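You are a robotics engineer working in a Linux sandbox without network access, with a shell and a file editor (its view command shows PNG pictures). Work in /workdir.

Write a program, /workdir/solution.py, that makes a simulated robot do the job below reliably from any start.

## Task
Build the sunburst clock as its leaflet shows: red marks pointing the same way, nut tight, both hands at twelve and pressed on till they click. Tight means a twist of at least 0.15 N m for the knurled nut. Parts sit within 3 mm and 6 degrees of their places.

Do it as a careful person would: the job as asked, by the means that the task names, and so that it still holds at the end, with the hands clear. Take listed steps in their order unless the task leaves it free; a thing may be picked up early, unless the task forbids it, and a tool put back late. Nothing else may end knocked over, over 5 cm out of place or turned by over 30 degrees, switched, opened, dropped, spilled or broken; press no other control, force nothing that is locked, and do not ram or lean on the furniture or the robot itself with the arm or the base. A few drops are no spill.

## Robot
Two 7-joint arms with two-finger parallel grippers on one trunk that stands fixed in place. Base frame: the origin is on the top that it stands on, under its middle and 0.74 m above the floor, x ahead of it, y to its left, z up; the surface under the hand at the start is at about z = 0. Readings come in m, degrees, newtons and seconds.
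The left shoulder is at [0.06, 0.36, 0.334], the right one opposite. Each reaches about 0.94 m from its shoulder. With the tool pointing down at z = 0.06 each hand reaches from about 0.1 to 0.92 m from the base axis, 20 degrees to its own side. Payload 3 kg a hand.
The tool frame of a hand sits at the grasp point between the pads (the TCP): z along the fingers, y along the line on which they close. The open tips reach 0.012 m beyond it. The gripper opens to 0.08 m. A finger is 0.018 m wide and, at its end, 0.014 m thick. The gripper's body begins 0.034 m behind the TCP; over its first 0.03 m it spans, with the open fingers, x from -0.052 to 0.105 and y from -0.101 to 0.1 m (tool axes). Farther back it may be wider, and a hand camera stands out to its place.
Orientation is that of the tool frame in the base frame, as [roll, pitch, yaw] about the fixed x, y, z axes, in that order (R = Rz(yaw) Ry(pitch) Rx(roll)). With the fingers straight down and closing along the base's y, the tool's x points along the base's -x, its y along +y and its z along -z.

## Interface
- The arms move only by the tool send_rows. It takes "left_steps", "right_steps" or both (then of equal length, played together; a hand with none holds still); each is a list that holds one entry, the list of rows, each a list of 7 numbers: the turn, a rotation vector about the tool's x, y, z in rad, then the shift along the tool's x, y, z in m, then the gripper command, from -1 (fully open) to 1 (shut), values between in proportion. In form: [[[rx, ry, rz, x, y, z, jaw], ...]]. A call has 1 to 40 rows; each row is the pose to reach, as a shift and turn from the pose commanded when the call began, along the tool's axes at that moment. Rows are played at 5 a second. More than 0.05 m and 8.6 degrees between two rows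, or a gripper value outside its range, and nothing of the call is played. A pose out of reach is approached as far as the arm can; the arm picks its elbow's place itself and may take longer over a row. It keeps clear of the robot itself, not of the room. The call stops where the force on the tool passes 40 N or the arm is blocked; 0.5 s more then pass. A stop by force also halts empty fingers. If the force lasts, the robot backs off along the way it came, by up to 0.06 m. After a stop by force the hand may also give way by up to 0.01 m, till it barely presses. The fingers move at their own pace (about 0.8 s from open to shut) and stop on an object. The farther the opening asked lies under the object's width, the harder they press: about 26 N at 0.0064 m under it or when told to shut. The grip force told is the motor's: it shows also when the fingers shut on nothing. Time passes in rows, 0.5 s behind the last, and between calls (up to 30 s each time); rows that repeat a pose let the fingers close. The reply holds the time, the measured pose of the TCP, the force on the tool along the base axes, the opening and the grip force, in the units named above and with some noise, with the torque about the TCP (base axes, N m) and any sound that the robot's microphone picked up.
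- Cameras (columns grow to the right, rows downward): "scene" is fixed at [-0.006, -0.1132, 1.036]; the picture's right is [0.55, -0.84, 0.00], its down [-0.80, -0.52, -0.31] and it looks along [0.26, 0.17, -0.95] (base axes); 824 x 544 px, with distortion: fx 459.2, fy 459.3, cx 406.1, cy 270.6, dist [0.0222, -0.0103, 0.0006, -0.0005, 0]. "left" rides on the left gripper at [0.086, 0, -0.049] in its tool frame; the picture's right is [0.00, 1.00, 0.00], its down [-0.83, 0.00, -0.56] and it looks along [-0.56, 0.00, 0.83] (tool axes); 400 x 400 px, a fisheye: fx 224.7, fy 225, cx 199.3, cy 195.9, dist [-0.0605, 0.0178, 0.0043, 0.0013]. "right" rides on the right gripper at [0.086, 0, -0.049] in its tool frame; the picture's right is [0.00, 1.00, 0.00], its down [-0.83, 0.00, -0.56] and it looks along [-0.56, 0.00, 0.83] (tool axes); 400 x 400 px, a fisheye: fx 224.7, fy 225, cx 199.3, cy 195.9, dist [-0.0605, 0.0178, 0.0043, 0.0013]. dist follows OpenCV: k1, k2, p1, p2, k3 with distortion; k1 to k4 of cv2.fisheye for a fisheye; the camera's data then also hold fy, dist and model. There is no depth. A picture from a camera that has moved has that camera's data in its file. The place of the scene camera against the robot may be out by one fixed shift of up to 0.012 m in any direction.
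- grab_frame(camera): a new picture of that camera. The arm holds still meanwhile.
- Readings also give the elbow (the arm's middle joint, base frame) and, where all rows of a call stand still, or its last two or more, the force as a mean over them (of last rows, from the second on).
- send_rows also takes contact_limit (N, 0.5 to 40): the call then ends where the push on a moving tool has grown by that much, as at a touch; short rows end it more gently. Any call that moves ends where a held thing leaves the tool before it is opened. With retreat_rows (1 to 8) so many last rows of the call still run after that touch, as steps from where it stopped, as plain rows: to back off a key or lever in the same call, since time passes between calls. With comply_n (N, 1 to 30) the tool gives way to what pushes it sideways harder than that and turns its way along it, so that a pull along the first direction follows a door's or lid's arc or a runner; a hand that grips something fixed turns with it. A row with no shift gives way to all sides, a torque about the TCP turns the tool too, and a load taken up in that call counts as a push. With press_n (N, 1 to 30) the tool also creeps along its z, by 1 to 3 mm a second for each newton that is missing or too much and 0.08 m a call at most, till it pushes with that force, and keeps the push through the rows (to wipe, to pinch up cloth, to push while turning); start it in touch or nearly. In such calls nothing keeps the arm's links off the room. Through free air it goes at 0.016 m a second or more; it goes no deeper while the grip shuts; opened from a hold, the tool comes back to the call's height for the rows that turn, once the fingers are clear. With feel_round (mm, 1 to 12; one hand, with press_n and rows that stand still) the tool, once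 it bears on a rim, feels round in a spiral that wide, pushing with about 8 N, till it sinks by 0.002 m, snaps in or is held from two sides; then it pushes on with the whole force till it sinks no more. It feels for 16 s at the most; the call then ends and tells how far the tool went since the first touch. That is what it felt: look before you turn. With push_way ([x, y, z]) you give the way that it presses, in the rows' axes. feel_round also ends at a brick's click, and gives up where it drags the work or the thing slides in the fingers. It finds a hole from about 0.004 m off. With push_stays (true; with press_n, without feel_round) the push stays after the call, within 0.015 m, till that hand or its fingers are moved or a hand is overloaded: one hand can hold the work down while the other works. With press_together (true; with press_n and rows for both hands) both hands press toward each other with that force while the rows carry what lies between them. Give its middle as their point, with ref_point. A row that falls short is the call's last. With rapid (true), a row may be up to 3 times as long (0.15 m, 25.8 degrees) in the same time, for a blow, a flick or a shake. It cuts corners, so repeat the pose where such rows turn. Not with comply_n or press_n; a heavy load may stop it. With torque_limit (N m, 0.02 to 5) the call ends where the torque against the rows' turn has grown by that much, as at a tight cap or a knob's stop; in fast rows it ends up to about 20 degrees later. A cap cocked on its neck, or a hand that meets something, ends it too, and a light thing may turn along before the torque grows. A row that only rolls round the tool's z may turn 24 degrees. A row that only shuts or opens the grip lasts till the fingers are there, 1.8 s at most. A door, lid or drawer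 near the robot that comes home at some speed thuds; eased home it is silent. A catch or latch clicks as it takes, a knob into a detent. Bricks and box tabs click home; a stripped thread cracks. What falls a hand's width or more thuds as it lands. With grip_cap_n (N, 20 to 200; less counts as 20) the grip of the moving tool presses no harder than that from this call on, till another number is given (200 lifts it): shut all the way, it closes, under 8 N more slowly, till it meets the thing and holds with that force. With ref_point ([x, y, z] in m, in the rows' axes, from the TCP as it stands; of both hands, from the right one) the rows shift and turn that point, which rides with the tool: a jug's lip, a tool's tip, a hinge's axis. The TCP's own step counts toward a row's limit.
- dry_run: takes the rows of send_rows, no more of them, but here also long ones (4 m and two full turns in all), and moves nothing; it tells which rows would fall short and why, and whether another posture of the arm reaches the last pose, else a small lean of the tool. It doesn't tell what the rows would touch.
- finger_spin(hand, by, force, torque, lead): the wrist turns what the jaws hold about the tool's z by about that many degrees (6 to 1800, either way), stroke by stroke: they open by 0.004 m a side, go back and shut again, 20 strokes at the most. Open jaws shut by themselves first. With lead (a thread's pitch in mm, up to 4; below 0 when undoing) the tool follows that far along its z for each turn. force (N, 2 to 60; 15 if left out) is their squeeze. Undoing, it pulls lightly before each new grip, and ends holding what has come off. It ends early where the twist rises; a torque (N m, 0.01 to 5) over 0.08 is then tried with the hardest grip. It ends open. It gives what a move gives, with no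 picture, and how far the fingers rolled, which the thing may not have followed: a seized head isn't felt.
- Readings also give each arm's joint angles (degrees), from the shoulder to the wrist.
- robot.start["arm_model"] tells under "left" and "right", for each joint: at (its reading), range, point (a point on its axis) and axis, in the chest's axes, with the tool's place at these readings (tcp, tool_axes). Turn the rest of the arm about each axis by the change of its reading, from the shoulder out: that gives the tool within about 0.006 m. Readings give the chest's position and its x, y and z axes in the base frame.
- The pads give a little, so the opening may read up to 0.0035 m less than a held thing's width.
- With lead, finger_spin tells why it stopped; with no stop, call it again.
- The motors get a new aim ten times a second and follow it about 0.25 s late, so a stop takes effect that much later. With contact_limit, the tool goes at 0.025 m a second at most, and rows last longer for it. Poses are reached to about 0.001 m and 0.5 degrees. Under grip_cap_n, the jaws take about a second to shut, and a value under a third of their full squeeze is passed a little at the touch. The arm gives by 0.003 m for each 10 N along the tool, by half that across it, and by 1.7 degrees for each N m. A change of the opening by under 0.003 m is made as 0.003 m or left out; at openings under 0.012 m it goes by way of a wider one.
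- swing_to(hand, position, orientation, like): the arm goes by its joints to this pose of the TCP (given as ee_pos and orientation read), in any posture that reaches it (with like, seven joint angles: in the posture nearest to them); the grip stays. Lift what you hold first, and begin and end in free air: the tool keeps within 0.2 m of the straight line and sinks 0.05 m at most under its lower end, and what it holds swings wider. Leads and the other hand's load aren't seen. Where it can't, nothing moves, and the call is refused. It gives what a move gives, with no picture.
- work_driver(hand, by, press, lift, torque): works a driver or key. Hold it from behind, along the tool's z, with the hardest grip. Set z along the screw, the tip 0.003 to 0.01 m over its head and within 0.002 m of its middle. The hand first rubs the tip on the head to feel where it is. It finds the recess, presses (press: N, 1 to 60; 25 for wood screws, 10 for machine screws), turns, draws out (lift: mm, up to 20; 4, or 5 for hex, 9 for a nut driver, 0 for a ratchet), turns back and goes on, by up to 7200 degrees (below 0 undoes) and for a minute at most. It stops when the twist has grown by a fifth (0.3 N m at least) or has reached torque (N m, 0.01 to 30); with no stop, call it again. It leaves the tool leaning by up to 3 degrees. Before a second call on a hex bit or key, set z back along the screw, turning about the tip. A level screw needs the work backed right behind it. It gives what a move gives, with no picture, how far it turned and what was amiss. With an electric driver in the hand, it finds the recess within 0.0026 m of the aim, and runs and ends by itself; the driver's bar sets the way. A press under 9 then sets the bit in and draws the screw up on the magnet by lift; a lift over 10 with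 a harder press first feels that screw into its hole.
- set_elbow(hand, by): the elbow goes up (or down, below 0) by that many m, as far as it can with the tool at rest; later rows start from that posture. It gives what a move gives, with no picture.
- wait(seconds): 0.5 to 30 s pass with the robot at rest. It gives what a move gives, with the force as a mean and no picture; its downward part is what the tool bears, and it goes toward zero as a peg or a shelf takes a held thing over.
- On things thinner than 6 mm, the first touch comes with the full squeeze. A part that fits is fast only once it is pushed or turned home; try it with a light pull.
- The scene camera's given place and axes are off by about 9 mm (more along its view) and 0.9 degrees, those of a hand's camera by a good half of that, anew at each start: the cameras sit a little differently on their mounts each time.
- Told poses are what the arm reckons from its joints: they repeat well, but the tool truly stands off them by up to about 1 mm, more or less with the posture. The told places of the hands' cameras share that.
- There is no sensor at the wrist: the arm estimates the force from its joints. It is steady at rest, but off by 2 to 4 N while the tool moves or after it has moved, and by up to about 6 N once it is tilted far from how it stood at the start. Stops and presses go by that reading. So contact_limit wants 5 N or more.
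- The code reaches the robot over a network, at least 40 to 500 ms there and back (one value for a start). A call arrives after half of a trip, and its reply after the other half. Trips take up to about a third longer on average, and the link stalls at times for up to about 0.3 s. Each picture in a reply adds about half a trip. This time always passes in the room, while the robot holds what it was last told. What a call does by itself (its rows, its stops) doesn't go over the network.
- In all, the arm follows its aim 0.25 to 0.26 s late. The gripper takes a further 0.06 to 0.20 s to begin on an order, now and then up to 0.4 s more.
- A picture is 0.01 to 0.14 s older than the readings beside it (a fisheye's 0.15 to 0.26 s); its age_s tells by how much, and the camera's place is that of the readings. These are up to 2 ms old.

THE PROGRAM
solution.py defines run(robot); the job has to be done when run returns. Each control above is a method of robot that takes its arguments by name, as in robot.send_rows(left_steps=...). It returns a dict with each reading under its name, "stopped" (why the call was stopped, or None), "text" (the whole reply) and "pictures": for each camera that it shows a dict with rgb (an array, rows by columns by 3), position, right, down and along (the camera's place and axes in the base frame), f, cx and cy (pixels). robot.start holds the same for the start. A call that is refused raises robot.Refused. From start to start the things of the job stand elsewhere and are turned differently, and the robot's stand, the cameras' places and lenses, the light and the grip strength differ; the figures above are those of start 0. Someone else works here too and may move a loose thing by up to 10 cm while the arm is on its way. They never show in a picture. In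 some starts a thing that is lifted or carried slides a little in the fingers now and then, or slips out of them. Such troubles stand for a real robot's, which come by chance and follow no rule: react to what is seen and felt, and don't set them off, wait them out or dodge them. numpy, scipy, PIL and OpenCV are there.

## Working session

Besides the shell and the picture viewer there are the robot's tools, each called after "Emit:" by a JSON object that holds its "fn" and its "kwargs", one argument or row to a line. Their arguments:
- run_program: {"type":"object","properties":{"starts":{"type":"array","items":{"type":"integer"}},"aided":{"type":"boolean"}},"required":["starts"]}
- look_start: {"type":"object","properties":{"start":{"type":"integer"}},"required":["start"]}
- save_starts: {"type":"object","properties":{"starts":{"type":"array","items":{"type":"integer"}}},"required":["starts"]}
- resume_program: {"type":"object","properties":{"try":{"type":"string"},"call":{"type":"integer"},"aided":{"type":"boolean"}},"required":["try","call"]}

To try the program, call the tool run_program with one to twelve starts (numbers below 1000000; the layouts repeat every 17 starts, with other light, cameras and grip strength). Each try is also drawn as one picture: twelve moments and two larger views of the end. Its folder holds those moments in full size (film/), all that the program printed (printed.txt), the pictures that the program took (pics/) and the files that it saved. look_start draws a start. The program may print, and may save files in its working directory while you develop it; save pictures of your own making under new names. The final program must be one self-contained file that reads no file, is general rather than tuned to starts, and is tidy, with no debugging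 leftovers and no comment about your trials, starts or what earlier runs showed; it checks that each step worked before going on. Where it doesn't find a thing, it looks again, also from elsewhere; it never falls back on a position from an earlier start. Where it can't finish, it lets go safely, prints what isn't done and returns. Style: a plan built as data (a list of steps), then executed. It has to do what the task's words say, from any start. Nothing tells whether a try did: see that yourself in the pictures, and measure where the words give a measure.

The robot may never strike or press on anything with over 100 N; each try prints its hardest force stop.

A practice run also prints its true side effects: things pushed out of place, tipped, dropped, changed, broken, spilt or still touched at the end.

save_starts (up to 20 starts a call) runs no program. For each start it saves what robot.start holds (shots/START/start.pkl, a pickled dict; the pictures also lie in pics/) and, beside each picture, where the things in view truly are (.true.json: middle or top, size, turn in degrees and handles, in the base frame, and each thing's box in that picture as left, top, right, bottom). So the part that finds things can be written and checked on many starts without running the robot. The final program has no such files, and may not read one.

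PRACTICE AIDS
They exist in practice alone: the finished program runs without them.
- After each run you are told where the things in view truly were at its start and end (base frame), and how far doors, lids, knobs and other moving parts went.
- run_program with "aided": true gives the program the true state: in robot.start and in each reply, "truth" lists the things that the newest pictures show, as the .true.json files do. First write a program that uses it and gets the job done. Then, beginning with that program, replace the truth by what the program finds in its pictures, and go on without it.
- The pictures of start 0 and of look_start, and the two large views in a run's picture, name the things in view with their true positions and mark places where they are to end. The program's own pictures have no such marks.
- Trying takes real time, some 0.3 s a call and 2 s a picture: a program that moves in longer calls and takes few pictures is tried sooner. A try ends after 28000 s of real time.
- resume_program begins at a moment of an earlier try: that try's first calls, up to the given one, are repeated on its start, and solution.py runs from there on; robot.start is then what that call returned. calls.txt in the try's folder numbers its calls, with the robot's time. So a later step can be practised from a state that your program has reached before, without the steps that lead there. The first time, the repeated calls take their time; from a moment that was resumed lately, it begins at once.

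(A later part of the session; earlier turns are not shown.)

```bash
cd /workdir; cat src/d_kin.py; cat dev/drop.py
```

```text
# ---------------------------------------------------------------- the arms' build

# Modified DH rows (a, d, alpha) of the right arm; the left arm is its mirror image.
LINKS = [(0, 0.333, 0), (0, 0, -90), (0, 0.316, 90), (0.0825, 0, 90),
         (-0.0825, 0.384, -90), (0, 0, 90), (0.088, 0, 90)]
LINK_STARTS = [shift(a) @ turn("x", alpha) @ shift(z=d) for a, d, alpha in LINKS]
JOINT_SIGN = np.array([1, 1, 1, -1, 1, -1, 1])
JOINT_ZERO = np.array([0, 0, 0, 0, 0, 180, 45])
JOINT_RANGE = np.array([[-164, 164], [-99, 99], [-164, 164], [6, 174],
                        [-164, 164], [-33, 179], [-209, 119]])
FLANGE = shift(z=0.2072) @ turn("z", 135)
MIRROR = {"right": np.eye(4), "left": np.diag([1.0, -1, 1, 1])}
ROOT = {side: MIRROR[side] @ shift(0.06, -0.36, 0.001) for side in SIDES}
TIP = 0.012
TOOL = 8

# Balls that cover an arm: link (8 is the tool), centre in that link's frame, radius.
ARM = np.array([
    *[(0, .006, .007, z, .0603) for z in (.068, .1, .127)], (0, -.072, 0, .05, .065),
    (1, 0, 0, -.17, .056), (1, 0, 0, -.12, .056), (1, 0, -.04, -.06, .056),
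    (1, 0, -.03, 0, .058), (1, 0, -.075, 0, .056),
    (2, 0, 0, .03, .058), (2, 0, 0, .075, .056), (2, 0, -.06, .04, .056),
    (2, 0, -.12, 0, .056), (2, 0, -.17, 0, .056),
    (3, 0, 0, -.1, .057), (3, .04, .03, -.04, .055), (3, .08, .06, 0, .054),
    (4, 0, 0, .06, .054), (4, -.04, .03, .03, .054), (4, -.08, .095, 0, .057),
    (5, 0, 0, -.22, .057), (5, 0, .045, -.18, .045), (5, 0, .075, -.13, .035),
    (5, 0, .085, -.07, .035), (5, 0, .08, 0, .05), (5, 0, .03, 0, .05),
    (6, 0, 0, .009, .05), (6, .045, 0, 0, .047), (6, .088, .04, 0, .045), (6, .088, 0, 0, .045),
    (7, 0, 0, .07, .045), (7, .04, .04, .085, .03)])
GRIPPER_BODY = np.array([*[(TOOL, 0, y, z, .029) for y in (-.074, -.037, 0, .037, .074) for z in (-.063, -.085)],
                         (TOOL, -.028, 0, -.07, .024), (TOOL, .085, 0, -.07, .02)])
NO_LOAD = np.zeros((0, 5))


def guarded(gap):
    """The balls of an arm and its gripper that the robot's own guard keeps apart."""
    ends = [(TOOL, 0, way * y, z, radius) for way in (1, -1)
            for y, z, radius in ((.0835, -.045, .0203), (.0817, -.079, .0208), (gap / 2 + .007, .005, .0126))]
    return np.vstack([ARM, ends, (TOOL, -.0126, 0, -.0593, .043), (TOOL, .0835, 0, -.07, .0254)])


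BALL_LINK = guarded(0.0)[:, 0].astype(int)
# How much room that guard wants round each ball.
GUARD = np.where(BALL_LINK == 0, 0.031, 0.023)
SELF_PAIRS = np.array([(a, b) for a, b in product(range(len(BALL_LINK)), repeat=2)
                       if (BALL_LINK[a] <= 2 and BALL_LINK[b] >= 5)
                       or (BALL_LINK[a] == 5 and BALL_LINK[b] == TOOL)]).T
# The trunk between the arms: its pole, its bracket and its foot.
TRUNK = np.array([*[(0.013 - 0.235 * z, 0, z, 0.022) for z in np.arange(0.14, 1.0, 0.025)],
                  *[(x, 0, 0.12, 0.032) for x in (-0.09, -0.05, -0.01, 0.035)],
                  (-0.01, 0, 0.025, 0.058), (-0.01, 0, 0.065, 0.058)])


def link(joint, degrees):
    angle = np.radians(JOINT_SIGN[joint] * np.asarray(degrees, float) + JOINT_ZERO[joint])
    spin = np.zeros(angle.shape + (4, 4))
    spin[..., 0, 0] = spin[..., 1, 1] = np.cos(angle)
    spin[..., 1, 0], spin[..., 0, 1] = np.sin(angle), -np.sin(angle)
    spin[..., 2, 2] = spin[..., 3, 3] = 1
    return LINK_STARTS[joint] @ spin


def link_frames(side, postures):
    """The frames of the base, the seven links and the tool, for each posture."""
    postures = np.asarray(postures, float)
    frames = [np.broadcast_to(ROOT[side], postures.shape[:-1] + (4, 4))]
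    for joint in range(7):
        frames.append(frames[-1] @ link(joint, postures[..., joint]))
    frames.append(frames[-1] @ FLANGE @ MIRROR[side])
    return np.stack(frames, -3)


def tool_of(side, postures):
    return link_frames(side, postures)[..., TOOL, :, :]


def ball_centres(frames, balls):
    owners = frames[..., balls[:, 0].astype(int), :3, :]
    return np.einsum("...ij,...j->...i", owners[..., :3], balls[:, 1:4]) + owners[..., 3]


def range_left(postures):
    return np.minimum(postures - JOINT_RANGE[:, 0], JOINT_RANGE[:, 1] - postures)


def postures_for(side, tool):
    """The postures that put the tool at this pose, sampled along the last joint."""
    q7 = np.arange(*JOINT_RANGE[6], 2.0)
    wrist = inv(ROOT[side]) @ tool @ MIRROR[side] @ inv(FLANGE) @ inv(link(6, q7))
    reach = np.array([0, 0, LINKS[0][1]]) - wrist[:, :3, 3]
    upper, offset, fore = LINKS[2][1], LINKS[3][0], LINKS[4][1]
    a, b = np.hypot(upper, offset), np.hypot(fore, offset)
    bend = (a * a + b * b - (reach ** 2).sum(1)) / (2 * a * b)
    q4 = 180 - np.degrees(np.arccos(np.clip(bend, -1, 1))
                          - np.arctan2(offset, upper) - np.arctan2(offset, fore))
    in_forearm = inv(link(3, q4) @ link(4, 0 * q7))[:, :3] @ [0, 0, -upper, 1]
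    in_wrist = np.einsum("nij,ni->nj", wrist[:, :3, :3], reach)
    cone = in_forearm[:, 2] / np.hypot(in_wrist[:, 0], in_wrist[:, 1])
    found = []
    for wrist_way, shoulder_way in product((1, -1), repeat=2):
        q6 = np.arctan2(in_wrist[:, 0], in_wrist[:, 1]) + wrist_way * np.arccos(np.clip(cone, -1, 1))
        q6 = 90 + wrap(90 - np.degrees(q6))
        turned = np.einsum("nij,nj->ni", link(5, q6)[:, :3, :3], in_wrist)
        q5 = wrap(np.degrees(np.arctan2(in_forearm[:, 1], in_forearm[:, 0])
                             - np.arctan2(turned[:, 1], turned[:, 0])))
        axes = shoulder_way * (wrist @ inv(link(3, q4) @ link(4, q5) @ link(5, q6)))
        q1 = np.degrees(np.arctan2(axes[:, 1, 2], axes[:, 0, 2]))
        q2 = shoulder_way * np.degrees(np.arccos(np.clip(shoulder_way * axes[:, 2, 2], -1, 1)))
        q3 = np.degrees(np.arctan2(axes[:, 2, 1], -axes[:, 2, 0]))
        found.append(np.stack([q1, q2, q3, q4, q5, q6, q7], 1)[(abs(bend) < 1) & (abs(cone) < 1)])
    found = np.vstack(found)
    return found[range_left(found).min(1) > 0] if len(found) else found


def follow(side, postures, tool):
    """The postures after moving the tool to a pose nearby with the least joint motion."""
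    handed = JOINT_SIGN * MIRROR[side][1, 1]
    for _ in range(3):
        frames = link_frames(side, postures)
        now = frames[:, TOOL]
        axes = frames[:, 1:8, :3, 2] * handed[:, None]
        levers = now[:, None, :3, 3] - frames[:, 1:8, :3, 3]
        rates = np.concatenate([np.cross(axes, levers), axes], 2)
        error = np.c_[tool[:3, 3] - now[:, :3, 3],
                      Rotation.from_matrix(tool[:3, :3] @ now[:, :3, :3].transpose(0, 2, 1)).as_rotvec()]
        weights = np.linalg.solve(rates.transpose(0, 2, 1) @ rates + 1e-6 * np.eye(6), error[..., None])
        postures = postures + np.degrees(rates @ weights)[..., 0]
    return postures


def distances(points, balls):
    """From each point to the nearest of these balls (x, y, z, radius)."""
    squares = (points ** 2).sum(-1)[..., None] - 2 * points @ balls[:, :3].T + (balls[:, :3] ** 2).sum(1)
    return (np.sqrt(np.maximum(squares, 0)) - balls[:, 3]).min(-1)


def followed(side, posture, goal):
    """The posture after a straight move of the tool."""
    for stop in between(tool_of(side, posture), goal, 0.04):
        posture = follow(side, posture[None], stop)[0]
    return posture


def between(start, goal, step, swivel=8.0):
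    """Poses on the straight way from start (left out) to goal."""
    spin = untwist(inv(start) @ goal)[3:]
    way = goal[:3, 3] - start[:3, 3]
    count = int(np.ceil(max(norm(way) / step, np.degrees(norm(spin)) / swivel, 1)))
    return [pose(start[:3, 3] + way * k / count,
                 start[:3, :3] @ Rotation.from_rotvec(spin * k / count).as_matrix())
            for k in range(1, count + 1)]


# ---------------------------------------------------------------- keeping clear

MARGIN = 0.006
TRAVEL_HEIGHT = 0.062
WALL_BEHIND_LEAFLET = 0.21
CLUTTER_HEIGHT = 0.085
# The table ends so far to the right of the leaflet's middle; furniture may stand beyond it.
TABLE_END, FURNITURE_HEIGHT = 0.6, 0.24
HOVER = 0.06
BASES = np.vstack([np.c_[carry(ROOT[side], ARM[:, 1:4]), ARM[:, 4] + GUARD[0]][ARM[:, 0] == 0] for side in SIDES])


def hand_fits(tool, gap, margin=MARGIN):
    """Whether the gripper alone has room beside the arms' bases and the trunk."""
    hand = guarded(gap)[BALL_LINK == TOOL]
    return (distances(carry(tool, hand[:, 1:4]), np.vstack([BASES, TRUNK])) - hand[:, 4]).min() > margin


def lifted(frame, by=HOVER):
    return shift(z=by) @ frame


def raised(tool, gap, by=HOVER):
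    """The tool so much higher: straight above, or back along its fingers where a base is in the way."""
    if all(hand_fits(lifted(tool, z), gap, 2 * MARGIN) for z in (HOVER / 2, HOVER)):
        return lifted(tool, by)
    return tool @ shift(z=by / tool[2, 2])


class Room:
    """What the arms have to keep clear of: each other, the trunk, the leaflet, the table's load."""

    def __init__(self):
        self.postures = {}
        self.leaflet = None
        self.clock = None
        self.clutter = None

    @contextmanager
    def supposing(self, side, posture):
        """For planning: takes one arm to stand in this posture."""
        actual, self.postures[side] = self.postures[side], posture
        yield
        self.postures[side] = actual

    def clearance(self, side, postures, gap, load=NO_LOAD, floor=0.0):
        """The smallest free space in each posture; the load's balls have to stay above the floor."""
        frames = link_frames(side, postures)
        return np.minimum(self.from_robot(side, frames, gap, load), self.from_things(frames, load, floor))

    def from_robot(self, side, frames, gap, load):
        balls, other = np.vstack([guarded(gap), load]), SIDES[1 - SIDES.index(side)]
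        centres, radii = ball_centres(frames, balls), balls[:, 4]
        a, b = SELF_PAIRS
        own = norm(centres[:, a] - centres[:, b], axis=2) - radii[a] - radii[b] - GUARD[a]
        other_balls = guarded(0.04)
        other_arm = np.c_[ball_centres(link_frames(other, self.postures[other]), other_balls), other_balls[:, 4] + GUARD]
        moving = balls[:, 0] >= 2
        rest = distances(centres[:, moving], np.vstack([TRUNK, other_arm])) - radii[moving]
        return np.minimum(own.min(1), rest.min(1))

    def from_things(self, frames, load, floor):
        balls = np.vstack([ARM[ARM[:, 0] >= 2], GRIPPER_BODY, load])
        centres, is_load = ball_centres(frames, balls), np.arange(len(balls)) >= len(balls) - len(load)
        z = centres[..., 2]
        gaps = [z - np.where(is_load, floor - MARGIN, np.where(balls[:, 0] <= 4, 0.2, max(floor - MARGIN, 0.004)))]
        ahead = np.maximum(z - LEAFLET_HEIGHT, 0.38 - centres[..., 0])
        if self.leaflet is None:
            gaps.append(ahead)
        else:
            x, y, _ = np.moveaxis(carry(inv(self.leaflet), centres), -1, 0)
            slope = np.radians(LEAFLET_SLOPE)
            ahead = np.maximum(z * np.cos(slope) - x * np.sin(slope), z - LEAFLET_HEIGHT)
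            gaps.append(np.maximum(ahead, abs(y) - LEAFLET_WIDTH / 2) - 0.006)
            gaps += [WALL_BEHIND_LEAFLET - x, np.maximum(z - FURNITURE_HEIGHT, y + TABLE_END)]
        if self.clutter is not None:
            # Beyond the rays lies another kit, with a leaflet of its own.
            beyond = carry(inv(self.clutter), centres)[..., 0]
            gaps += [np.maximum(z - CLUTTER_HEIGHT, -beyond), np.maximum(ahead, 0.09 - beyond)]
        if self.clock is not None:
            off_axis = norm(centres[..., :2] - self.clock[:2, 3], axis=2)
            for radius, height in ((0.155, 0.023), (0.06, 0.036), (0.004, 0.053)):
                gaps.append(np.where(is_load, 1.0, np.maximum(off_axis - radius, z - height)))
        return (np.min(gaps, 0) - balls[:, 4]).min(1)

    def best_posture(self, side, tools, near, gap, load=NO_LOAD):
        """Cost and posture at the last of these poses, from which rows lead back through the others."""
        if not all(hand_fits(tool, gap) for tool in tools):
            return np.inf, None
        postures = postures_for(side, tools[0])
        cost = np.zeros(len(postures))
        for tool in [tools[0], *(stop for a, b in zip(tools, tools[1:]) for stop in between(a, b, 0.035, 15.0))]:
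            if not len(postures):
                break
            before, postures = postures, follow(side, postures, tool)
            frames, jump = link_frames(side, postures), abs(postures - before).max(1)
            space = self.clearance(side, postures, gap, load)
            keep = (space > MARGIN) & (range_left(postures).min(1) > 2) & (jump < 40)
            keep &= norm(frames[:, TOOL, :3, 3] - tool[:3, 3], axis=1) < 0.5 * MM
            postures, space, jump, elbow = postures[keep], space[keep], jump[keep], frames[keep, 4, 2, 3]
            strain = (2 * np.exp(-range_left(postures) / 7).sum(1) + 3 * np.exp(-space / 0.015)
                      + 30 * np.maximum(0.62 - elbow, 0) ** 2 + (postures[:, 4] / 120) ** 2
                      + (np.maximum(jump - 16, 0) / 8) ** 2)
            cost = np.maximum(cost[keep], strain)
        if not len(postures):
            return np.inf, None
        cost = cost + ((postures[:, [0, 2]] - [20, 10]) ** 2).sum(1) / 110 ** 2 + norm(postures - near, axis=1) / 500
        return cost.min(), postures[cost.argmin()]

    def passable(self, side, route, gap, load):
        """Whether the joints can go straight from posture to posture, at a safe height."""
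        steps = np.vstack([np.linspace(a, b, 2 + int(abs(b - a).max() / 3)) for a, b in zip(route, route[1:])])
        spaces = self.clearance(side, steps, gap, load, TRAVEL_HEIGHT)
        from_start, from_goal = (abs(steps - steps[end]).max(1) for end in (0, -1))
        needed = np.minimum(np.minimum(spaces[0] + from_start * 4e-4, spaces[-1] + from_goal * 4e-4) - 0.002, 0.018)
        return bool((spaces > needed).all() and tool_of(side, steps)[:, 2, 2].max() < -0.45)

    def route(self, side, goal, gap, load, chance, roundabout=False):
        """Postures that lead to the goal, or None."""
        start = self.postures[side]
        if self.from_robot(side, link_frames(side, goal[None]), gap, NO_LOAD)[0] < 0:
            return None

        def moved(posture, x, z):
            there = followed(side, posture, shift(x, 0, z) @ tool_of(side, posture))
            return np.clip(there, *(JOINT_RANGE + [3, -3]).T)

        def detours():
            middle = (start + goal) / 2
            if not roundabout:
                yield []
                for way in ((0, 0.04), (0, 0.1), (0, 0.18), (-0.12, 0.1), (-0.25, 0.1)):
                    yield [moved(middle, *way)]
                    yield [moved(start, *way), moved(goal, *way)]
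            for spread in np.linspace(8, 45, 400):
                aside = chance.normal(0, spread, 7) * [1, 0.4, 1, 0.6, 0.6, 0.6, 1.5]
                ends = np.clip([start + aside, middle + aside, goal + aside], *(JOINT_RANGE + [8, -8]).T)
                yield [ends[1]]
                yield [ends[0], ends[2]]

        for stops in detours():
            if self.passable(side, [start, *stops, goal], gap, load):
                return [*stops, goal]
        return None


"""dev only: lets parts fall on purpose, to exercise the recovery"""
import sys; sys.path[:0]=['/workdir','/workdir/dev']
import spy, clock as C, numpy as np
def install(job,seed,share=0.6,modes=(0,1,2)):
    rng=np.random.default_rng(seed); done=set(); orig=C.Job.carry_over
    def carry_over(self,arm,place):
        key=len(self.mounted)
        if key not in done:
            done.add(key); mode=rng.choice(modes); f=rng.uniform(.15,.85)
            if rng.random()<share:
                posture=self.posture_over(arm,self.goal(arm,place),arm.posture,arm.gap)[1]
                if mode==2 and posture is not None: arm.swing(posture)
                if mode==1 and posture is not None:
                    route=arm.route(posture)
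                    if route:
                        pts=np.vstack([np.linspace(a,b,20) for a,b in zip([arm.posture,*route],route)])
                        try: arm.swing(pts[int(f*len(pts))])
                        except C.Setback: pass
                name=arm.held.shape.name; at=(arm.tool@arm.held.pose)[:3,3]*1e3
                arm.set_jaw(arm.gap+0.006); arm.set_jaw(0.0)
                spy.log('DROP',key+1,name,'mode',mode,at.round())
                raise C.Setback(f'DROP mode {mode}')
        orig(self,arm,place)
    C.Job.carry_over=carry_over
    look=C.Bench.seek_near
    def seek_near(self,shape,place):
        r=look(self,shape,place); key=shape.name.split()[-2 if ' ' in shape.name else 0]
        t=self.loose[-1] if r else None
        spy.log('   seek_near',shape.name,(place*1e3).round(),r and (t.pose[:3,3]*1e3).round(1),r and (round(C.heading(t.pose)),round(C.lean(t.pose))),
                [(u['centre'],u['yaw'],u['tilt']) for u in self.arms['left'].robot.truth or [] if key in u['name']])
        return r
    C.Bench.seek_near=seek_near
def run(robot,**k):
    seed=int(abs(robot.start['right_ee_pos'][0]*1e4+robot.start['left_ee_pos'][1]*1e7))
    spy.run(robot,prepare=lambda job: install(job,seed,**k))
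```

Emit:
{"fn": "run_program", "kwargs": {
  "starts": [100,101,102,103,104,105,106,107,108,109]
}}

```text
start 100: the program ran to its end; ended at 1669 s after 973 calls; force stops 0; side effects: none; picture: runs/060_start100/film.png
truly, at the start (base frame, m): clock back middle [0.33, 0.055, 0.028], turned 174.0 degrees; long brown ray middle [0.193, 0.315, 0.014], turned 96.0 degrees; long brown ray middle [0.285, 0.327, 0.014], turned 98.0 degrees; long brown ray middle [0.378, 0.34, 0.014], turned 100.0 degrees; short teal ray middle [0.241, 0.307, 0.014], turned 96.0 degrees; short teal ray middle [0.334, 0.32, 0.014], turned 98.0 degrees; short teal ray middle [0.427, 0.333, 0.014], turned 100.0 degrees; clock dial middle [0.425, -0.268, 0.007], turned -25.0 degrees; knurled nut middle [0.301, -0.209, 0.005], turned 67.0 degrees; short hour hand middle [0.314, -0.276, 0.005], turned -144.0 degrees; long minute hand middle [0.255, -0.335, 0.005], turned 35.0 degrees; clock leaflet middle [0.619, -0.051, 0.133], turned -90.0 degrees; medium tree tier middle [0.395, 0.585, 0.031], turned -108.0 degrees; ray rest middle [0.307, 0.321, 0.005], turned -82.0 degrees; star middle [0.24, 0.45, 0.035], turned -90.0 degrees; yellow peg light middle [0.259, 0.497, 0.025], turned -150.0 degrees
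truly, at the end (base frame, m): clock back middle [0.332, 0.057, 0.028], turned 174.0 degrees; long brown ray middle [0.419, 0.106, 0.022], turned 25.0 degrees; long brown ray middle [0.257, 0.122, 0.022], turned 144.0 degrees; long brown ray middle [0.324, -0.026, 0.022], turned -96.0 degrees; short teal ray middle [0.398, 0.021, 0.022], turned -35.0 degrees; short teal ray middle [0.341, 0.147, 0.022], turned 84.0 degrees; short teal ray middle [0.261, 0.035, 0.022], turned -155.0 degrees; clock dial middle [0.334, 0.067, 0.032], turned 174.0 degrees; knurled nut middle [0.333, 0.067, 0.033], turned -62.0 degrees; short hour hand middle [0.332, 0.053, 0.044], turned 174.0 degrees; long minute hand middle [0.331, 0.046, 0.053], turned 174.0 degrees; yellow peg light middle [0.259, 0.605, 0.025], turned 90.0 degrees; tree base middle [0.285, 0.75, 0.026], turned -90.0 degrees; yellow peg light middle [0.259, 0.569, 0.025], turned 130.0 degrees; red peg light middle [0.221, 0.605, 0.025], turned 90.0 degrees; medium tree tier middle [0.395, 0.585, 0.031], turned -108.0 degrees
long brown ray at 8: the left arm did not get there (stopped in row 6 (left hand): the force on the tool changed by as much as was asked; the commanded pose now lies on the row's line, as far along as the tool got)
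done 2836 s

start 101: the program ran to its end; ended at 958 s after 653 calls; force stops 0; side effects: none; picture: runs/060_start101/film.png
truly, at the start (base frame, m): clock back middle [0.295, -0.062, 0.028], turned -180.0 degrees; long brown ray middle [0.197, 0.185, 0.014], turned 89.0 degrees; long brown ray middle [0.29, 0.186, 0.014], turned 91.0 degrees; long brown ray middle [0.384, 0.187, 0.014], turned 93.0 degrees; short teal ray middle [0.244, 0.172, 0.014], turned 89.0 degrees; short teal ray middle [0.338, 0.173, 0.014], turned 91.0 degrees; short teal ray middle [0.432, 0.173, 0.014], turned 93.0 degrees; clock dial middle [0.466, -0.336, 0.007], turned 147.0 degrees; knurled nut middle [0.119, -0.204, 0.005], turned -98.0 degrees; short hour hand middle [0.235, -0.311, 0.005], turned 114.0 degrees; long minute hand middle [0.312, -0.423, 0.005], turned -127.0 degrees; clock leaflet middle [0.674, -0.11, 0.133], turned -90.0 degrees; ray rest middle [0.312, 0.177, 0.005], turned -89.0 degrees
truly, at the end (base frame, m): clock back middle [0.294, -0.06, 0.028], turned -180.0 degrees; long brown ray middle [0.374, -0.003, 0.022], turned 30.0 degrees; long brown ray middle [0.213, -0.003, 0.022], turned 150.0 degrees; long brown ray middle [0.293, -0.144, 0.022], turned -90.0 degrees; short teal ray middle [0.294, 0.03, 0.022], turned 90.0 degrees; short teal ray middle [0.362, -0.09, 0.022], turned -30.0 degrees; short teal ray middle [0.224, -0.09, 0.022], turned -150.0 degrees; clock dial middle [0.293, -0.05, 0.032], turned 179.0 degrees; knurled nut middle [0.294, -0.05, 0.033], turned 144.0 degrees; short hour hand middle [0.293, -0.064, 0.044], turned 179.0 degrees; long minute hand middle [0.294, -0.072, 0.053], turned -179.0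 degrees; tree base middle [0.335, 0.65, 0.026], turned -90.0 degrees; yellow peg light middle [0.309, 0.505, 0.025], turned 90.0 degrees; red peg light middle [0.271, 0.505, 0.025], turned 90.0 degrees; small tree tier middle [0.49, 0.76, 0.03], turned -70.0 degrees
done 2076 s

start 102: the program ran to its end; ended at 1031 s after 595 calls; force stops 0; side effects: none; picture: runs/060_start102/film.png
truly, at the start (base frame, m): clock back middle [0.25, -0.027, 0.028], turned 96.0 degrees; long brown ray middle [0.166, 0.268, 0.014], turned 89.0 degrees; long brown ray middle [0.26, 0.27, 0.014], turned 91.0 degrees; long brown ray middle [0.353, 0.272, 0.014], turned 93.0 degrees; short teal ray middle [0.213, 0.255, 0.014], turned 89.0 degrees; short teal ray middle [0.307, 0.257, 0.014], turned 91.0 degrees; short teal ray middle [0.401, 0.26, 0.014], turned 93.0 degrees; clock dial middle [0.284, -0.364, 0.007], turned 48.0 degrees; knurled nut middle [0.221, -0.244, 0.005], turned 174.0 degrees; short hour hand middle [0.002, -0.122, 0.005], turned 16.0 degrees; long minute hand middle [0.052, -0.217, 0.005], turned -55.0 degrees; clock leaflet middle [0.518, -0.062, 0.133], turned -88.0 degrees; medium tree tier middle [0.345, 0.535, 0.031], turned -108.0 degrees; tree leaflet middle [0.574, 0.68, 0.133], turned -90.0 degrees; ray rest middle [0.281, 0.262, 0.005], turned -89.0 degrees
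truly, at the end (base frame, m): clock back middle [0.25, -0.028, 0.028], turned 95.0 degrees; long brown ray middle [0.314, -0.103, 0.022], turned -55.0 degrees; long brown ray middle [0.3, 0.058, 0.022], turned 65.0 degrees; long brown ray middle [0.167, -0.036, 0.022], turned -175.0 degrees; short teal ray middle [0.227, -0.099, 0.022], turned -114.0 degrees; short teal ray middle [0.214, 0.038, 0.022], turned 125.0 degrees; short teal ray middle [0.34, -0.019, 0.022], turned 5.0 degrees; clock dial middle [0.261, -0.027, 0.032], turned 95.0 degrees; knurled nut middle [0.26, -0.027, 0.033], turned -20.0 degrees; short hour hand middle [0.246, -0.028, 0.044], turned 96.0 degrees; long minute hand middle [0.239, -0.029, 0.053], turned 96.0 degrees; tree leaflet middle [0.574, 0.68, 0.133], turned -90.0 degrees; tree base middle [0.235, 0.7, 0.026], turned -90.0 degrees; small tree tier middle [0.39, 0.81, 0.03], turned -70.0 degrees; medium tree tier middle [0.345, 0.535, 0.031], turned -108.0 degrees; yellow peg light middle [0.209, 0.555, 0.025], turned 90.0 degrees
done 2082 s

start 103: the program ran to its end; ended at 1097 s after 602 calls; force stops 0; side effects: none; picture: runs/060_start103/film.png
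truly, at the start (base frame, m): clock back middle [0.351, 0.134, 0.028], turned -98.0 degrees; long brown ray middle [0.247, 0.404, 0.014], turned 97.0 degrees; long brown ray middle [0.339, 0.419, 0.014], turned 99.0 degrees; long brown ray middle [0.431, 0.434, 0.014], turned 101.0 degrees; short teal ray middle [0.295, 0.398, 0.014], turned 97.0 degrees; short teal ray middle [0.388, 0.412, 0.014], turned 99.0 degrees; short teal ray middle [0.481, 0.427, 0.014], turned 101.0 degrees; clock dial middle [0.408, -0.141, 0.007], turned -68.0 degrees; knurled nut middle [0.284, -0.172, 0.005], turned -100.0 degrees; short hour hand middle [0.234, -0.077, 0.005], turned 9.0 degrees; long minute hand middle [0.079, -0.201, 0.005], turned 18.0 degrees; clock leaflet middle [0.615, 0.105, 0.133], turned -90.0 degrees; ray rest middle [0.361, 0.413, 0.005], turned -81.0 degrees; star middle [0.24, 0.55, 0.035], turned -90.0 degrees; yellow peg light middle [0.259, 0.597, 0.025], turned -150.0 degrees; yellow peg light middle [0.259, 0.633, 0.025], turned 170.0 degrees
truly, at the end (base frame, m): clock back middle [0.352, 0.136, 0.028], turned -98.0 degrees; long brown ray middle [0.308, 0.225, 0.022], turned 112.0 degrees; long brown ray middle [0.284, 0.064, 0.022], turned -128.0 degrees; long brown ray middle [0.436, 0.124, 0.022], turned -9.0 degrees; short teal ray middle [0.392, 0.2, 0.022], turned 52.0 degrees; short teal ray middle [0.372, 0.063, 0.022], turned -68.0 degrees; short teal ray middle [0.264, 0.149, 0.022], turned 171.0 degrees; clock dial middle [0.343, 0.138, 0.032], turned -99.0 degrees; knurled nut middle [0.342, 0.137, 0.033], turned 176.0 degrees; short hour hand middle [0.356, 0.135, 0.044], turned -98.0 degrees; long minute hand middle [0.363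, 0.134, 0.053], turned -98.0 degrees; yellow peg light middle [0.259, 0.633, 0.025], turned 170.0 degrees; medium tree tier middle [0.395, 0.685, 0.031], turned -108.0 degrees; red peg light middle [0.221, 0.669, 0.025], turned 130.0 degrees; red peg light middle [0.221, 0.705, 0.025], turned 90.0 degrees; yellow peg light middle [0.259, 0.597, 0.025], turned -150.0 degrees
done 2108 s

start 104: the program ran to its end; ended at 922 s after 638 calls; force stops 0; side effects: none; picture: runs/060_start104/film.png
truly, at the start (base frame, m): clock back middle [0.297, 0.061, 0.028], turned -180.0 degrees; long brown ray middle [0.262, 0.316, 0.014], turned 90.0 degrees; long brown ray middle [0.356, 0.318, 0.014], turned 92.0 degrees; long brown ray middle [0.449, 0.321, 0.014], turned 94.0 degrees; short teal ray middle [0.309, 0.303, 0.014], turned 90.0 degrees; short teal ray middle [0.403, 0.306, 0.014], turned 92.0 degrees; short teal ray middle [0.497, 0.308, 0.014], turned 94.0 degrees; clock dial middle [0.482, -0.256, 0.007], turned -32.0 degrees; knurled nut middle [0.448, -0.119, 0.005], turned 104.0 degrees; short hour hand middle [0.268, -0.18, 0.005], turned -62.0 degrees; long minute hand middle [0.271, -0.303, 0.005], turned 158.0 degrees; clock leaflet middle [0.674, -0.01, 0.133], turned -90.0 degrees; medium tree tier middle [0.445, 0.585, 0.031], turned -108.0 degrees; star middle [0.29, 0.45, 0.035], turned -90.0 degrees; yellow peg light middle [0.309, 0.497, 0.025], turned -150.0 degrees; yellow peg light middle [0.309, 0.533, 0.025], turned 170.0 degrees
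truly, at the end (base frame, m): clock back middle [0.296, 0.061, 0.028], turned -180.0 degrees; long brown ray middle [0.377, 0.118, 0.022], turned 30.0 degrees; long brown ray middle [0.215, 0.118, 0.022], turned 150.0 degrees; long brown ray middle [0.296, -0.022, 0.022], turned -90.0 degrees; short teal ray middle [0.296, 0.151, 0.022], turned 90.0 degrees; short teal ray middle [0.227, 0.031, 0.022], turned -150.0 degrees; short teal ray middle [0.365, 0.031, 0.022], turned -30.0 degrees; clock dial middle [0.296, 0.071, 0.032], turned 180.0 degrees; knurled nut middle [0.296, 0.071, 0.033], turned -7.0 degrees; short hour hand middle [0.296, 0.057, 0.044], turned -178.0 degrees; long minute hand middle [0.295, 0.05, 0.053], turned 179.0 degrees; tree base middle [0.335, 0.75, 0.026], turned -90.0 degrees; yellow peg light middle [0.309, 0.533, 0.025], turned 170.0 degrees; medium tree tier middle [0.445, 0.585, 0.031], turned -108.0 degrees; yellow peg light middle [0.309, 0.497, 0.025], turned -150.0 degrees; red peg light middle [0.271, 0.497, 0.025], turned -150.0 degrees
done 2031 s

start 105: the program ran to its end; ended at 1198 s after 636 calls; force stops 0; side effects: none; picture: runs/060_start105/film.png
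truly, at the start (base frame, m): clock back middle [0.239, 0.096, 0.028], turned -7.0 degrees; long brown ray middle [0.244, 0.328, 0.014], turned 101.0 degrees; long brown ray middle [0.335, 0.348, 0.014], turned 103.0 degrees; long brown ray middle [0.426, 0.369, 0.014], turned 105.0 degrees; short teal ray middle [0.292, 0.324, 0.014], turned 101.0 degrees; short teal ray middle [0.384, 0.345, 0.014], turned 103.0 degrees; short teal ray middle [0.475, 0.366, 0.014], turned 105.0 degrees; clock dial middle [0.401, -0.168, 0.007], turned 105.0 degrees; knurled nut middle [0.172, -0.1, 0.005], turned -136.0 degrees; short hour hand middle [0.267, -0.169, 0.005], turned -173.0 degrees; clock leaflet middle [0.674, 0.04, 0.133], turned -90.0 degrees; star middle [0.29, 0.5, 0.035], turned -90.0 degrees; medium tree tier middle [0.445, 0.635, 0.031], turned -108.0 degrees; yellow peg light middle [0.309, 0.547, 0.025], turned -150.0 degrees; ray rest middle [0.357, 0.344, 0.005], turned -77.0 degrees; yellow peg light middle [0.309, 0.583, 0.025], turned 170.0 degrees
truly, at the end (base frame, m): clock back middle [0.238, 0.096, 0.028], turned -6.0 degrees; long brown ray middle [0.151, 0.049, 0.022], turned -157.0 degrees; long brown ray middle [0.313, 0.03, 0.022], turned -37.0 degrees; long brown ray middle [0.248, 0.179, 0.022], turned 83.0 degrees; short teal ray middle [0.173, 0.133, 0.022], turned 143.0 degrees; short teal ray middle [0.228, 0.007, 0.022], turned -97.0 degrees; short teal ray middle [0.31, 0.118, 0.022], turned 24.0 degrees; clock dial middle [0.238, 0.086, 0.032], turned -7.0 degrees; knurled nut middle [0.237, 0.086, 0.033], turned -87.0 degrees; short hour hand middle [0.239, 0.1, 0.044], turned -6.0 degrees; long minute hand middle [0.24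, 0.107, 0.053], turned -7.0 degrees; yellow peg light middle [0.309, 0.583, 0.025], turned 170.0 degrees; yellow peg light middle [0.309, 0.547, 0.025], turned -150.0 degrees; medium tree tier middle [0.445, 0.635, 0.031], turned -108.0 degrees; tree base middle [0.335, 0.8, 0.026], turned -90.0 degrees; red peg light middle [0.271, 0.547, 0.025], turned -150.0 degrees
done 2539 s

start 106: the program ran to its end; ended at 901 s after 591 calls; force stops 0; side effects: none; picture: runs/060_start106/film.png
truly, at the start (base frame, m): clock back middle [0.301, -0.004, 0.028], turned 174.0 degrees; long brown ray middle [0.239, 0.26, 0.014], turned 79.0 degrees; long brown ray middle [0.331, 0.246, 0.014], turned 81.0 degrees; long brown ray middle [0.423, 0.232, 0.014], turned 83.0 degrees; short teal ray middle [0.282, 0.239, 0.014], turned 79.0 degrees; short teal ray middle [0.375, 0.225, 0.014], turned 81.0 degrees; short teal ray middle [0.468, 0.211, 0.014], turned 83.0 degrees; clock dial middle [0.382, -0.277, 0.007], turned -78.0 degrees; knurled nut middle [0.09, -0.115, 0.005], turned 69.0 degrees; short hour hand middle [0.033, -0.252, 0.005], turned 112.0 degrees; long minute hand middle [0.271, -0.383, 0.005], turned -70.0 degrees; clock leaflet middle [0.568, -0.084, 0.133], turned -90.0 degrees; ray rest middle [0.35, 0.234, 0.005], turned -99.0 degrees; medium tree tier middle [0.345, 0.535, 0.031], turned -108.0 degrees; star middle [0.19, 0.4, 0.035], turned -90.0 degrees; yellow peg light middle [0.209, 0.447, 0.025], turned -150.0 degrees
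truly, at the end (base frame, m): clock back middle [0.298, -0.005, 0.028], turned 174.0 degrees; long brown ray middle [0.384, 0.043, 0.022], turned 24.0 degrees; long brown ray middle [0.223, 0.06, 0.022], turned 144.0 degrees; long brown ray middle [0.289, -0.088, 0.022], turned -96.0 degrees; short teal ray middle [0.226, -0.027, 0.022], turned -156.0 degrees; short teal ray middle [0.307, 0.084, 0.022], turned 84.0 degrees; short teal ray middle [0.363, -0.042, 0.022], turned -37.0 degrees; clock dial middle [0.298, 0.005, 0.032], turned 174.0 degrees; knurled nut middle [0.299, 0.005, 0.033], turned -60.0 degrees; short hour hand middle [0.298, -0.009, 0.044], turned 176.0 degrees; long minute hand middle [0.296, -0.016, 0.053], turned 174.0 degrees; tree leaflet middle [0.574, 0.68, 0.133], turned -90.0 degrees; tree base middle [0.235, 0.7, 0.026], turned -90.0 degrees; small tree tier middle [0.39, 0.81, 0.03], turned -70.0 degrees; medium tree tier middle [0.345, 0.535, 0.031], turned -108.0 degrees
done 1957 s

start 107: the program ran to its end; ended at 914 s after 582 calls; force stops 1, the hardest at 40 N; side effects: none; picture: runs/060_start107/film.png
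truly, at the start (base frame, m): clock back middle [0.304, 0.062, 0.028], turned -107.0 degrees; long brown ray middle [0.205, 0.352, 0.014], turned 80.0 degrees; long brown ray middle [0.298, 0.339, 0.014], turned 82.0 degrees; long brown ray middle [0.39, 0.326, 0.014], turned 84.0 degrees; short teal ray middle [0.249, 0.332, 0.014], turned 80.0 degrees; short teal ray middle [0.342, 0.319, 0.014], turned 82.0 degrees; short teal ray middle [0.435, 0.306, 0.014], turned 84.0 degrees; clock dial middle [0.444, -0.258, 0.007], turned -133.0 degrees; knurled nut middle [0.312, -0.175, 0.005], turned -1.0 degrees; short hour hand middle [0.307, -0.236, 0.005], turned 68.0 degrees; long minute hand middle [0.235, -0.258, 0.005], turned -110.0 degrees; clock leaflet middle [0.66, 0.081, 0.133], turned -91.0 degrees; star middle [0.29, 0.5, 0.035], turned -90.0 degrees; medium tree tier middle [0.445, 0.635, 0.031], turned -108.0 degrees; ray rest middle [0.317, 0.328, 0.005], turned -98.0 degrees; yellow peg light middle [0.309, 0.547, 0.025], turned -150.0 degrees
truly, at the end (base frame, m): clock back middle [0.304, 0.062, 0.028], turned -108.0 degrees; long brown ray middle [0.275, 0.157, 0.022], turned 102.0 degrees; long brown ray middle [0.225, 0.002, 0.022], turned -137.0 degrees; long brown ray middle [0.384, 0.037, 0.022], turned -17.0 degrees; short teal ray middle [0.219, 0.089, 0.022], turned 163.0 degrees; short teal ray middle [0.311, -0.013, 0.022], turned -78.0 degrees; short teal ray middle [0.354, 0.119, 0.022], turned 42.0 degrees; clock dial middle [0.294, 0.066, 0.032], turned -108.0 degrees; knurled nut middle [0.294, 0.065, 0.033], turned -58.0 degrees; short hour hand middle [0.308, 0.061, 0.044], turned -108.0 degrees; long minute hand middle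 [0.315, 0.059, 0.053], turned -108.0 degrees; yellow peg light middle [0.309, 0.583, 0.025], turned 170.0 degrees; red peg light middle [0.271, 0.583, 0.025], turned 170.0 degrees; yellow peg light middle [0.309, 0.547, 0.025], turned -150.0 degrees; medium tree tier middle [0.445, 0.635, 0.031], turned -108.0 degrees; red peg light middle [0.271, 0.547, 0.025], turned -150.0 degrees
done 1987 s

start 108: the program ran to its end; ended at 1050 s after 649 calls; force stops 0; side effects: none; picture: runs/060_start108/film.png
truly, at the start (base frame, m): clock back middle [0.351, 0.099, 0.028], turned -85.0 degrees; long brown ray middle [0.273, 0.352, 0.014], turned 100.0 degrees; long brown ray middle [0.365, 0.372, 0.014], turned 102.0 degrees; long brown ray middle [0.456, 0.391, 0.014], turned 104.0 degrees; short teal ray middle [0.322, 0.348, 0.014], turned 100.0 degrees; short teal ray middle [0.414, 0.368, 0.014], turned 102.0 degrees; short teal ray middle [0.506, 0.387, 0.014], turned 104.0 degrees; clock dial middle [0.359, -0.236, 0.007], turned -85.0 degrees; knurled nut middle [0.255, -0.091, 0.005], turned -87.0 degrees; short hour hand middle [0.109, -0.065, 0.005], turned -147.0 degrees; long minute hand middle [0.188, -0.299, 0.005], turned 57.0 degrees; clock leaflet middle [0.659, 0.053, 0.133], turned -89.0 degrees; ray rest middle [0.387, 0.367, 0.005], turned -78.0 degrees; star middle [0.29, 0.5, 0.035], turned -90.0 degrees; medium tree tier middle [0.445, 0.635, 0.031], turned -108.0 degrees; yellow peg light middle [0.309, 0.547, 0.025], turned -150.0 degrees
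truly, at the end (base frame, m): clock back middle [0.355, 0.101, 0.028], turned -86.0 degrees; long brown ray middle [0.292, 0.177, 0.022], turned 125.0 degrees; long brown ray middle [0.304, 0.016, 0.022], turned -116.0 degrees; long brown ray middle [0.438, 0.107, 0.022], turned 4.0 degrees; short teal ray middle [0.38, 0.172, 0.022], turned 64.0 degrees; short teal ray middle [0.265, 0.095, 0.022], turned -176.0 degrees; short teal ray middle [0.389, 0.034, 0.022], turned -56.0 degrees; clock dial middle [0.345, 0.1, 0.032], turned -87.0 degrees; knurled nut middle [0.344, 0.1, 0.033], turned -121.0 degrees; short hour hand middle [0.358, 0.101, 0.044], turned -86.0 degrees; long minute hand middle [0.366, 0.101, 0.052], turned 94.0 degrees
minute hand at twelve: the left arm was stopped (stopped (left hand): the held thing left the tool; the commanded pose is now the measured one)
While recovering: the minute hand slipped out of the fingers
minute hand at twelve: it did not click
done 2204 s

start 109: the program ran to its end; ended at 801 s after 520 calls; force stops 0; side effects: none; picture: runs/060_start109/film.png
truly, at the start (base frame, m): clock back middle [0.386, -0.025, 0.028], turned -87.0 degrees; long brown ray middle [0.324, 0.226, 0.014], turned 104.0 degrees; long brown ray middle [0.414, 0.252, 0.014], turned 106.0 degrees; long brown ray middle [0.504, 0.278, 0.014], turned 108.0 degrees; short teal ray middle [0.372, 0.226, 0.014], turned 104.0 degrees; short teal ray middle [0.463, 0.252, 0.014], turned 106.0 degrees; short teal ray middle [0.553, 0.278, 0.014], turned 108.0 degrees; clock dial middle [0.281, -0.414, 0.007], turned -122.0 degrees; knurled nut middle [0.212, -0.057, 0.005], turned 163.0 degrees; short hour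 hand middle [0.152, -0.151, 0.005], turned 2.0 degrees; long minute hand middle [0.315, -0.24, 0.005], turned 7.0 degrees; clock leaflet middle [0.655, -0.076, 0.133], turned -91.0 degrees; ray rest middle [0.436, 0.249, 0.005], turned -74.0 degrees; star middle [0.29, 0.4, 0.035], turned -90.0 degrees; medium tree tier middle [0.445, 0.535, 0.031], turned -108.0 degrees; yellow peg light middle [0.309, 0.447, 0.025], turned -150.0 degrees
truly, at the end (base frame, m): clock back middle [0.385, -0.024, 0.028], turned -87.0 degrees; long brown ray middle [0.324, 0.055, 0.022], turned 123.0 degrees; long brown ray middle [0.332, -0.109, 0.022], turned -118.0 degrees; long brown ray middle [0.469, -0.021, 0.022], turned 2.0 degrees; short teal ray middle [0.418, -0.092, 0.022], turned -57.0 degrees; short teal ray middle [0.296, -0.029, 0.022], turned -177.0 degrees; short teal ray middle [0.411, 0.046, 0.022], turned 62.0 degrees; clock dial middle [0.375, -0.025, 0.032], turned -88.0 degrees; knurled nut middle [0.375, -0.025, 0.033], turned 134.0 degrees; short hour hand middle [0.389, -0.024, 0.044], turned -87.0 degrees; long minute hand middle [0.397, -0.024, 0.053], turned -87.0 degrees; tree base middle [0.335, 0.7, 0.026], turned -90.0 degrees; yellow peg light middle [0.309, 0.555, 0.025], turned 90.0 degrees; red peg light middle [0.271, 0.555, 0.025], turned 90.0 degrees; yellow peg light middle [0.309, 0.519, 0.025], turned 130.0 degrees; red peg light middle [0.271, 0.519, 0.025], turned 130.0 degrees
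done 1787 s
```

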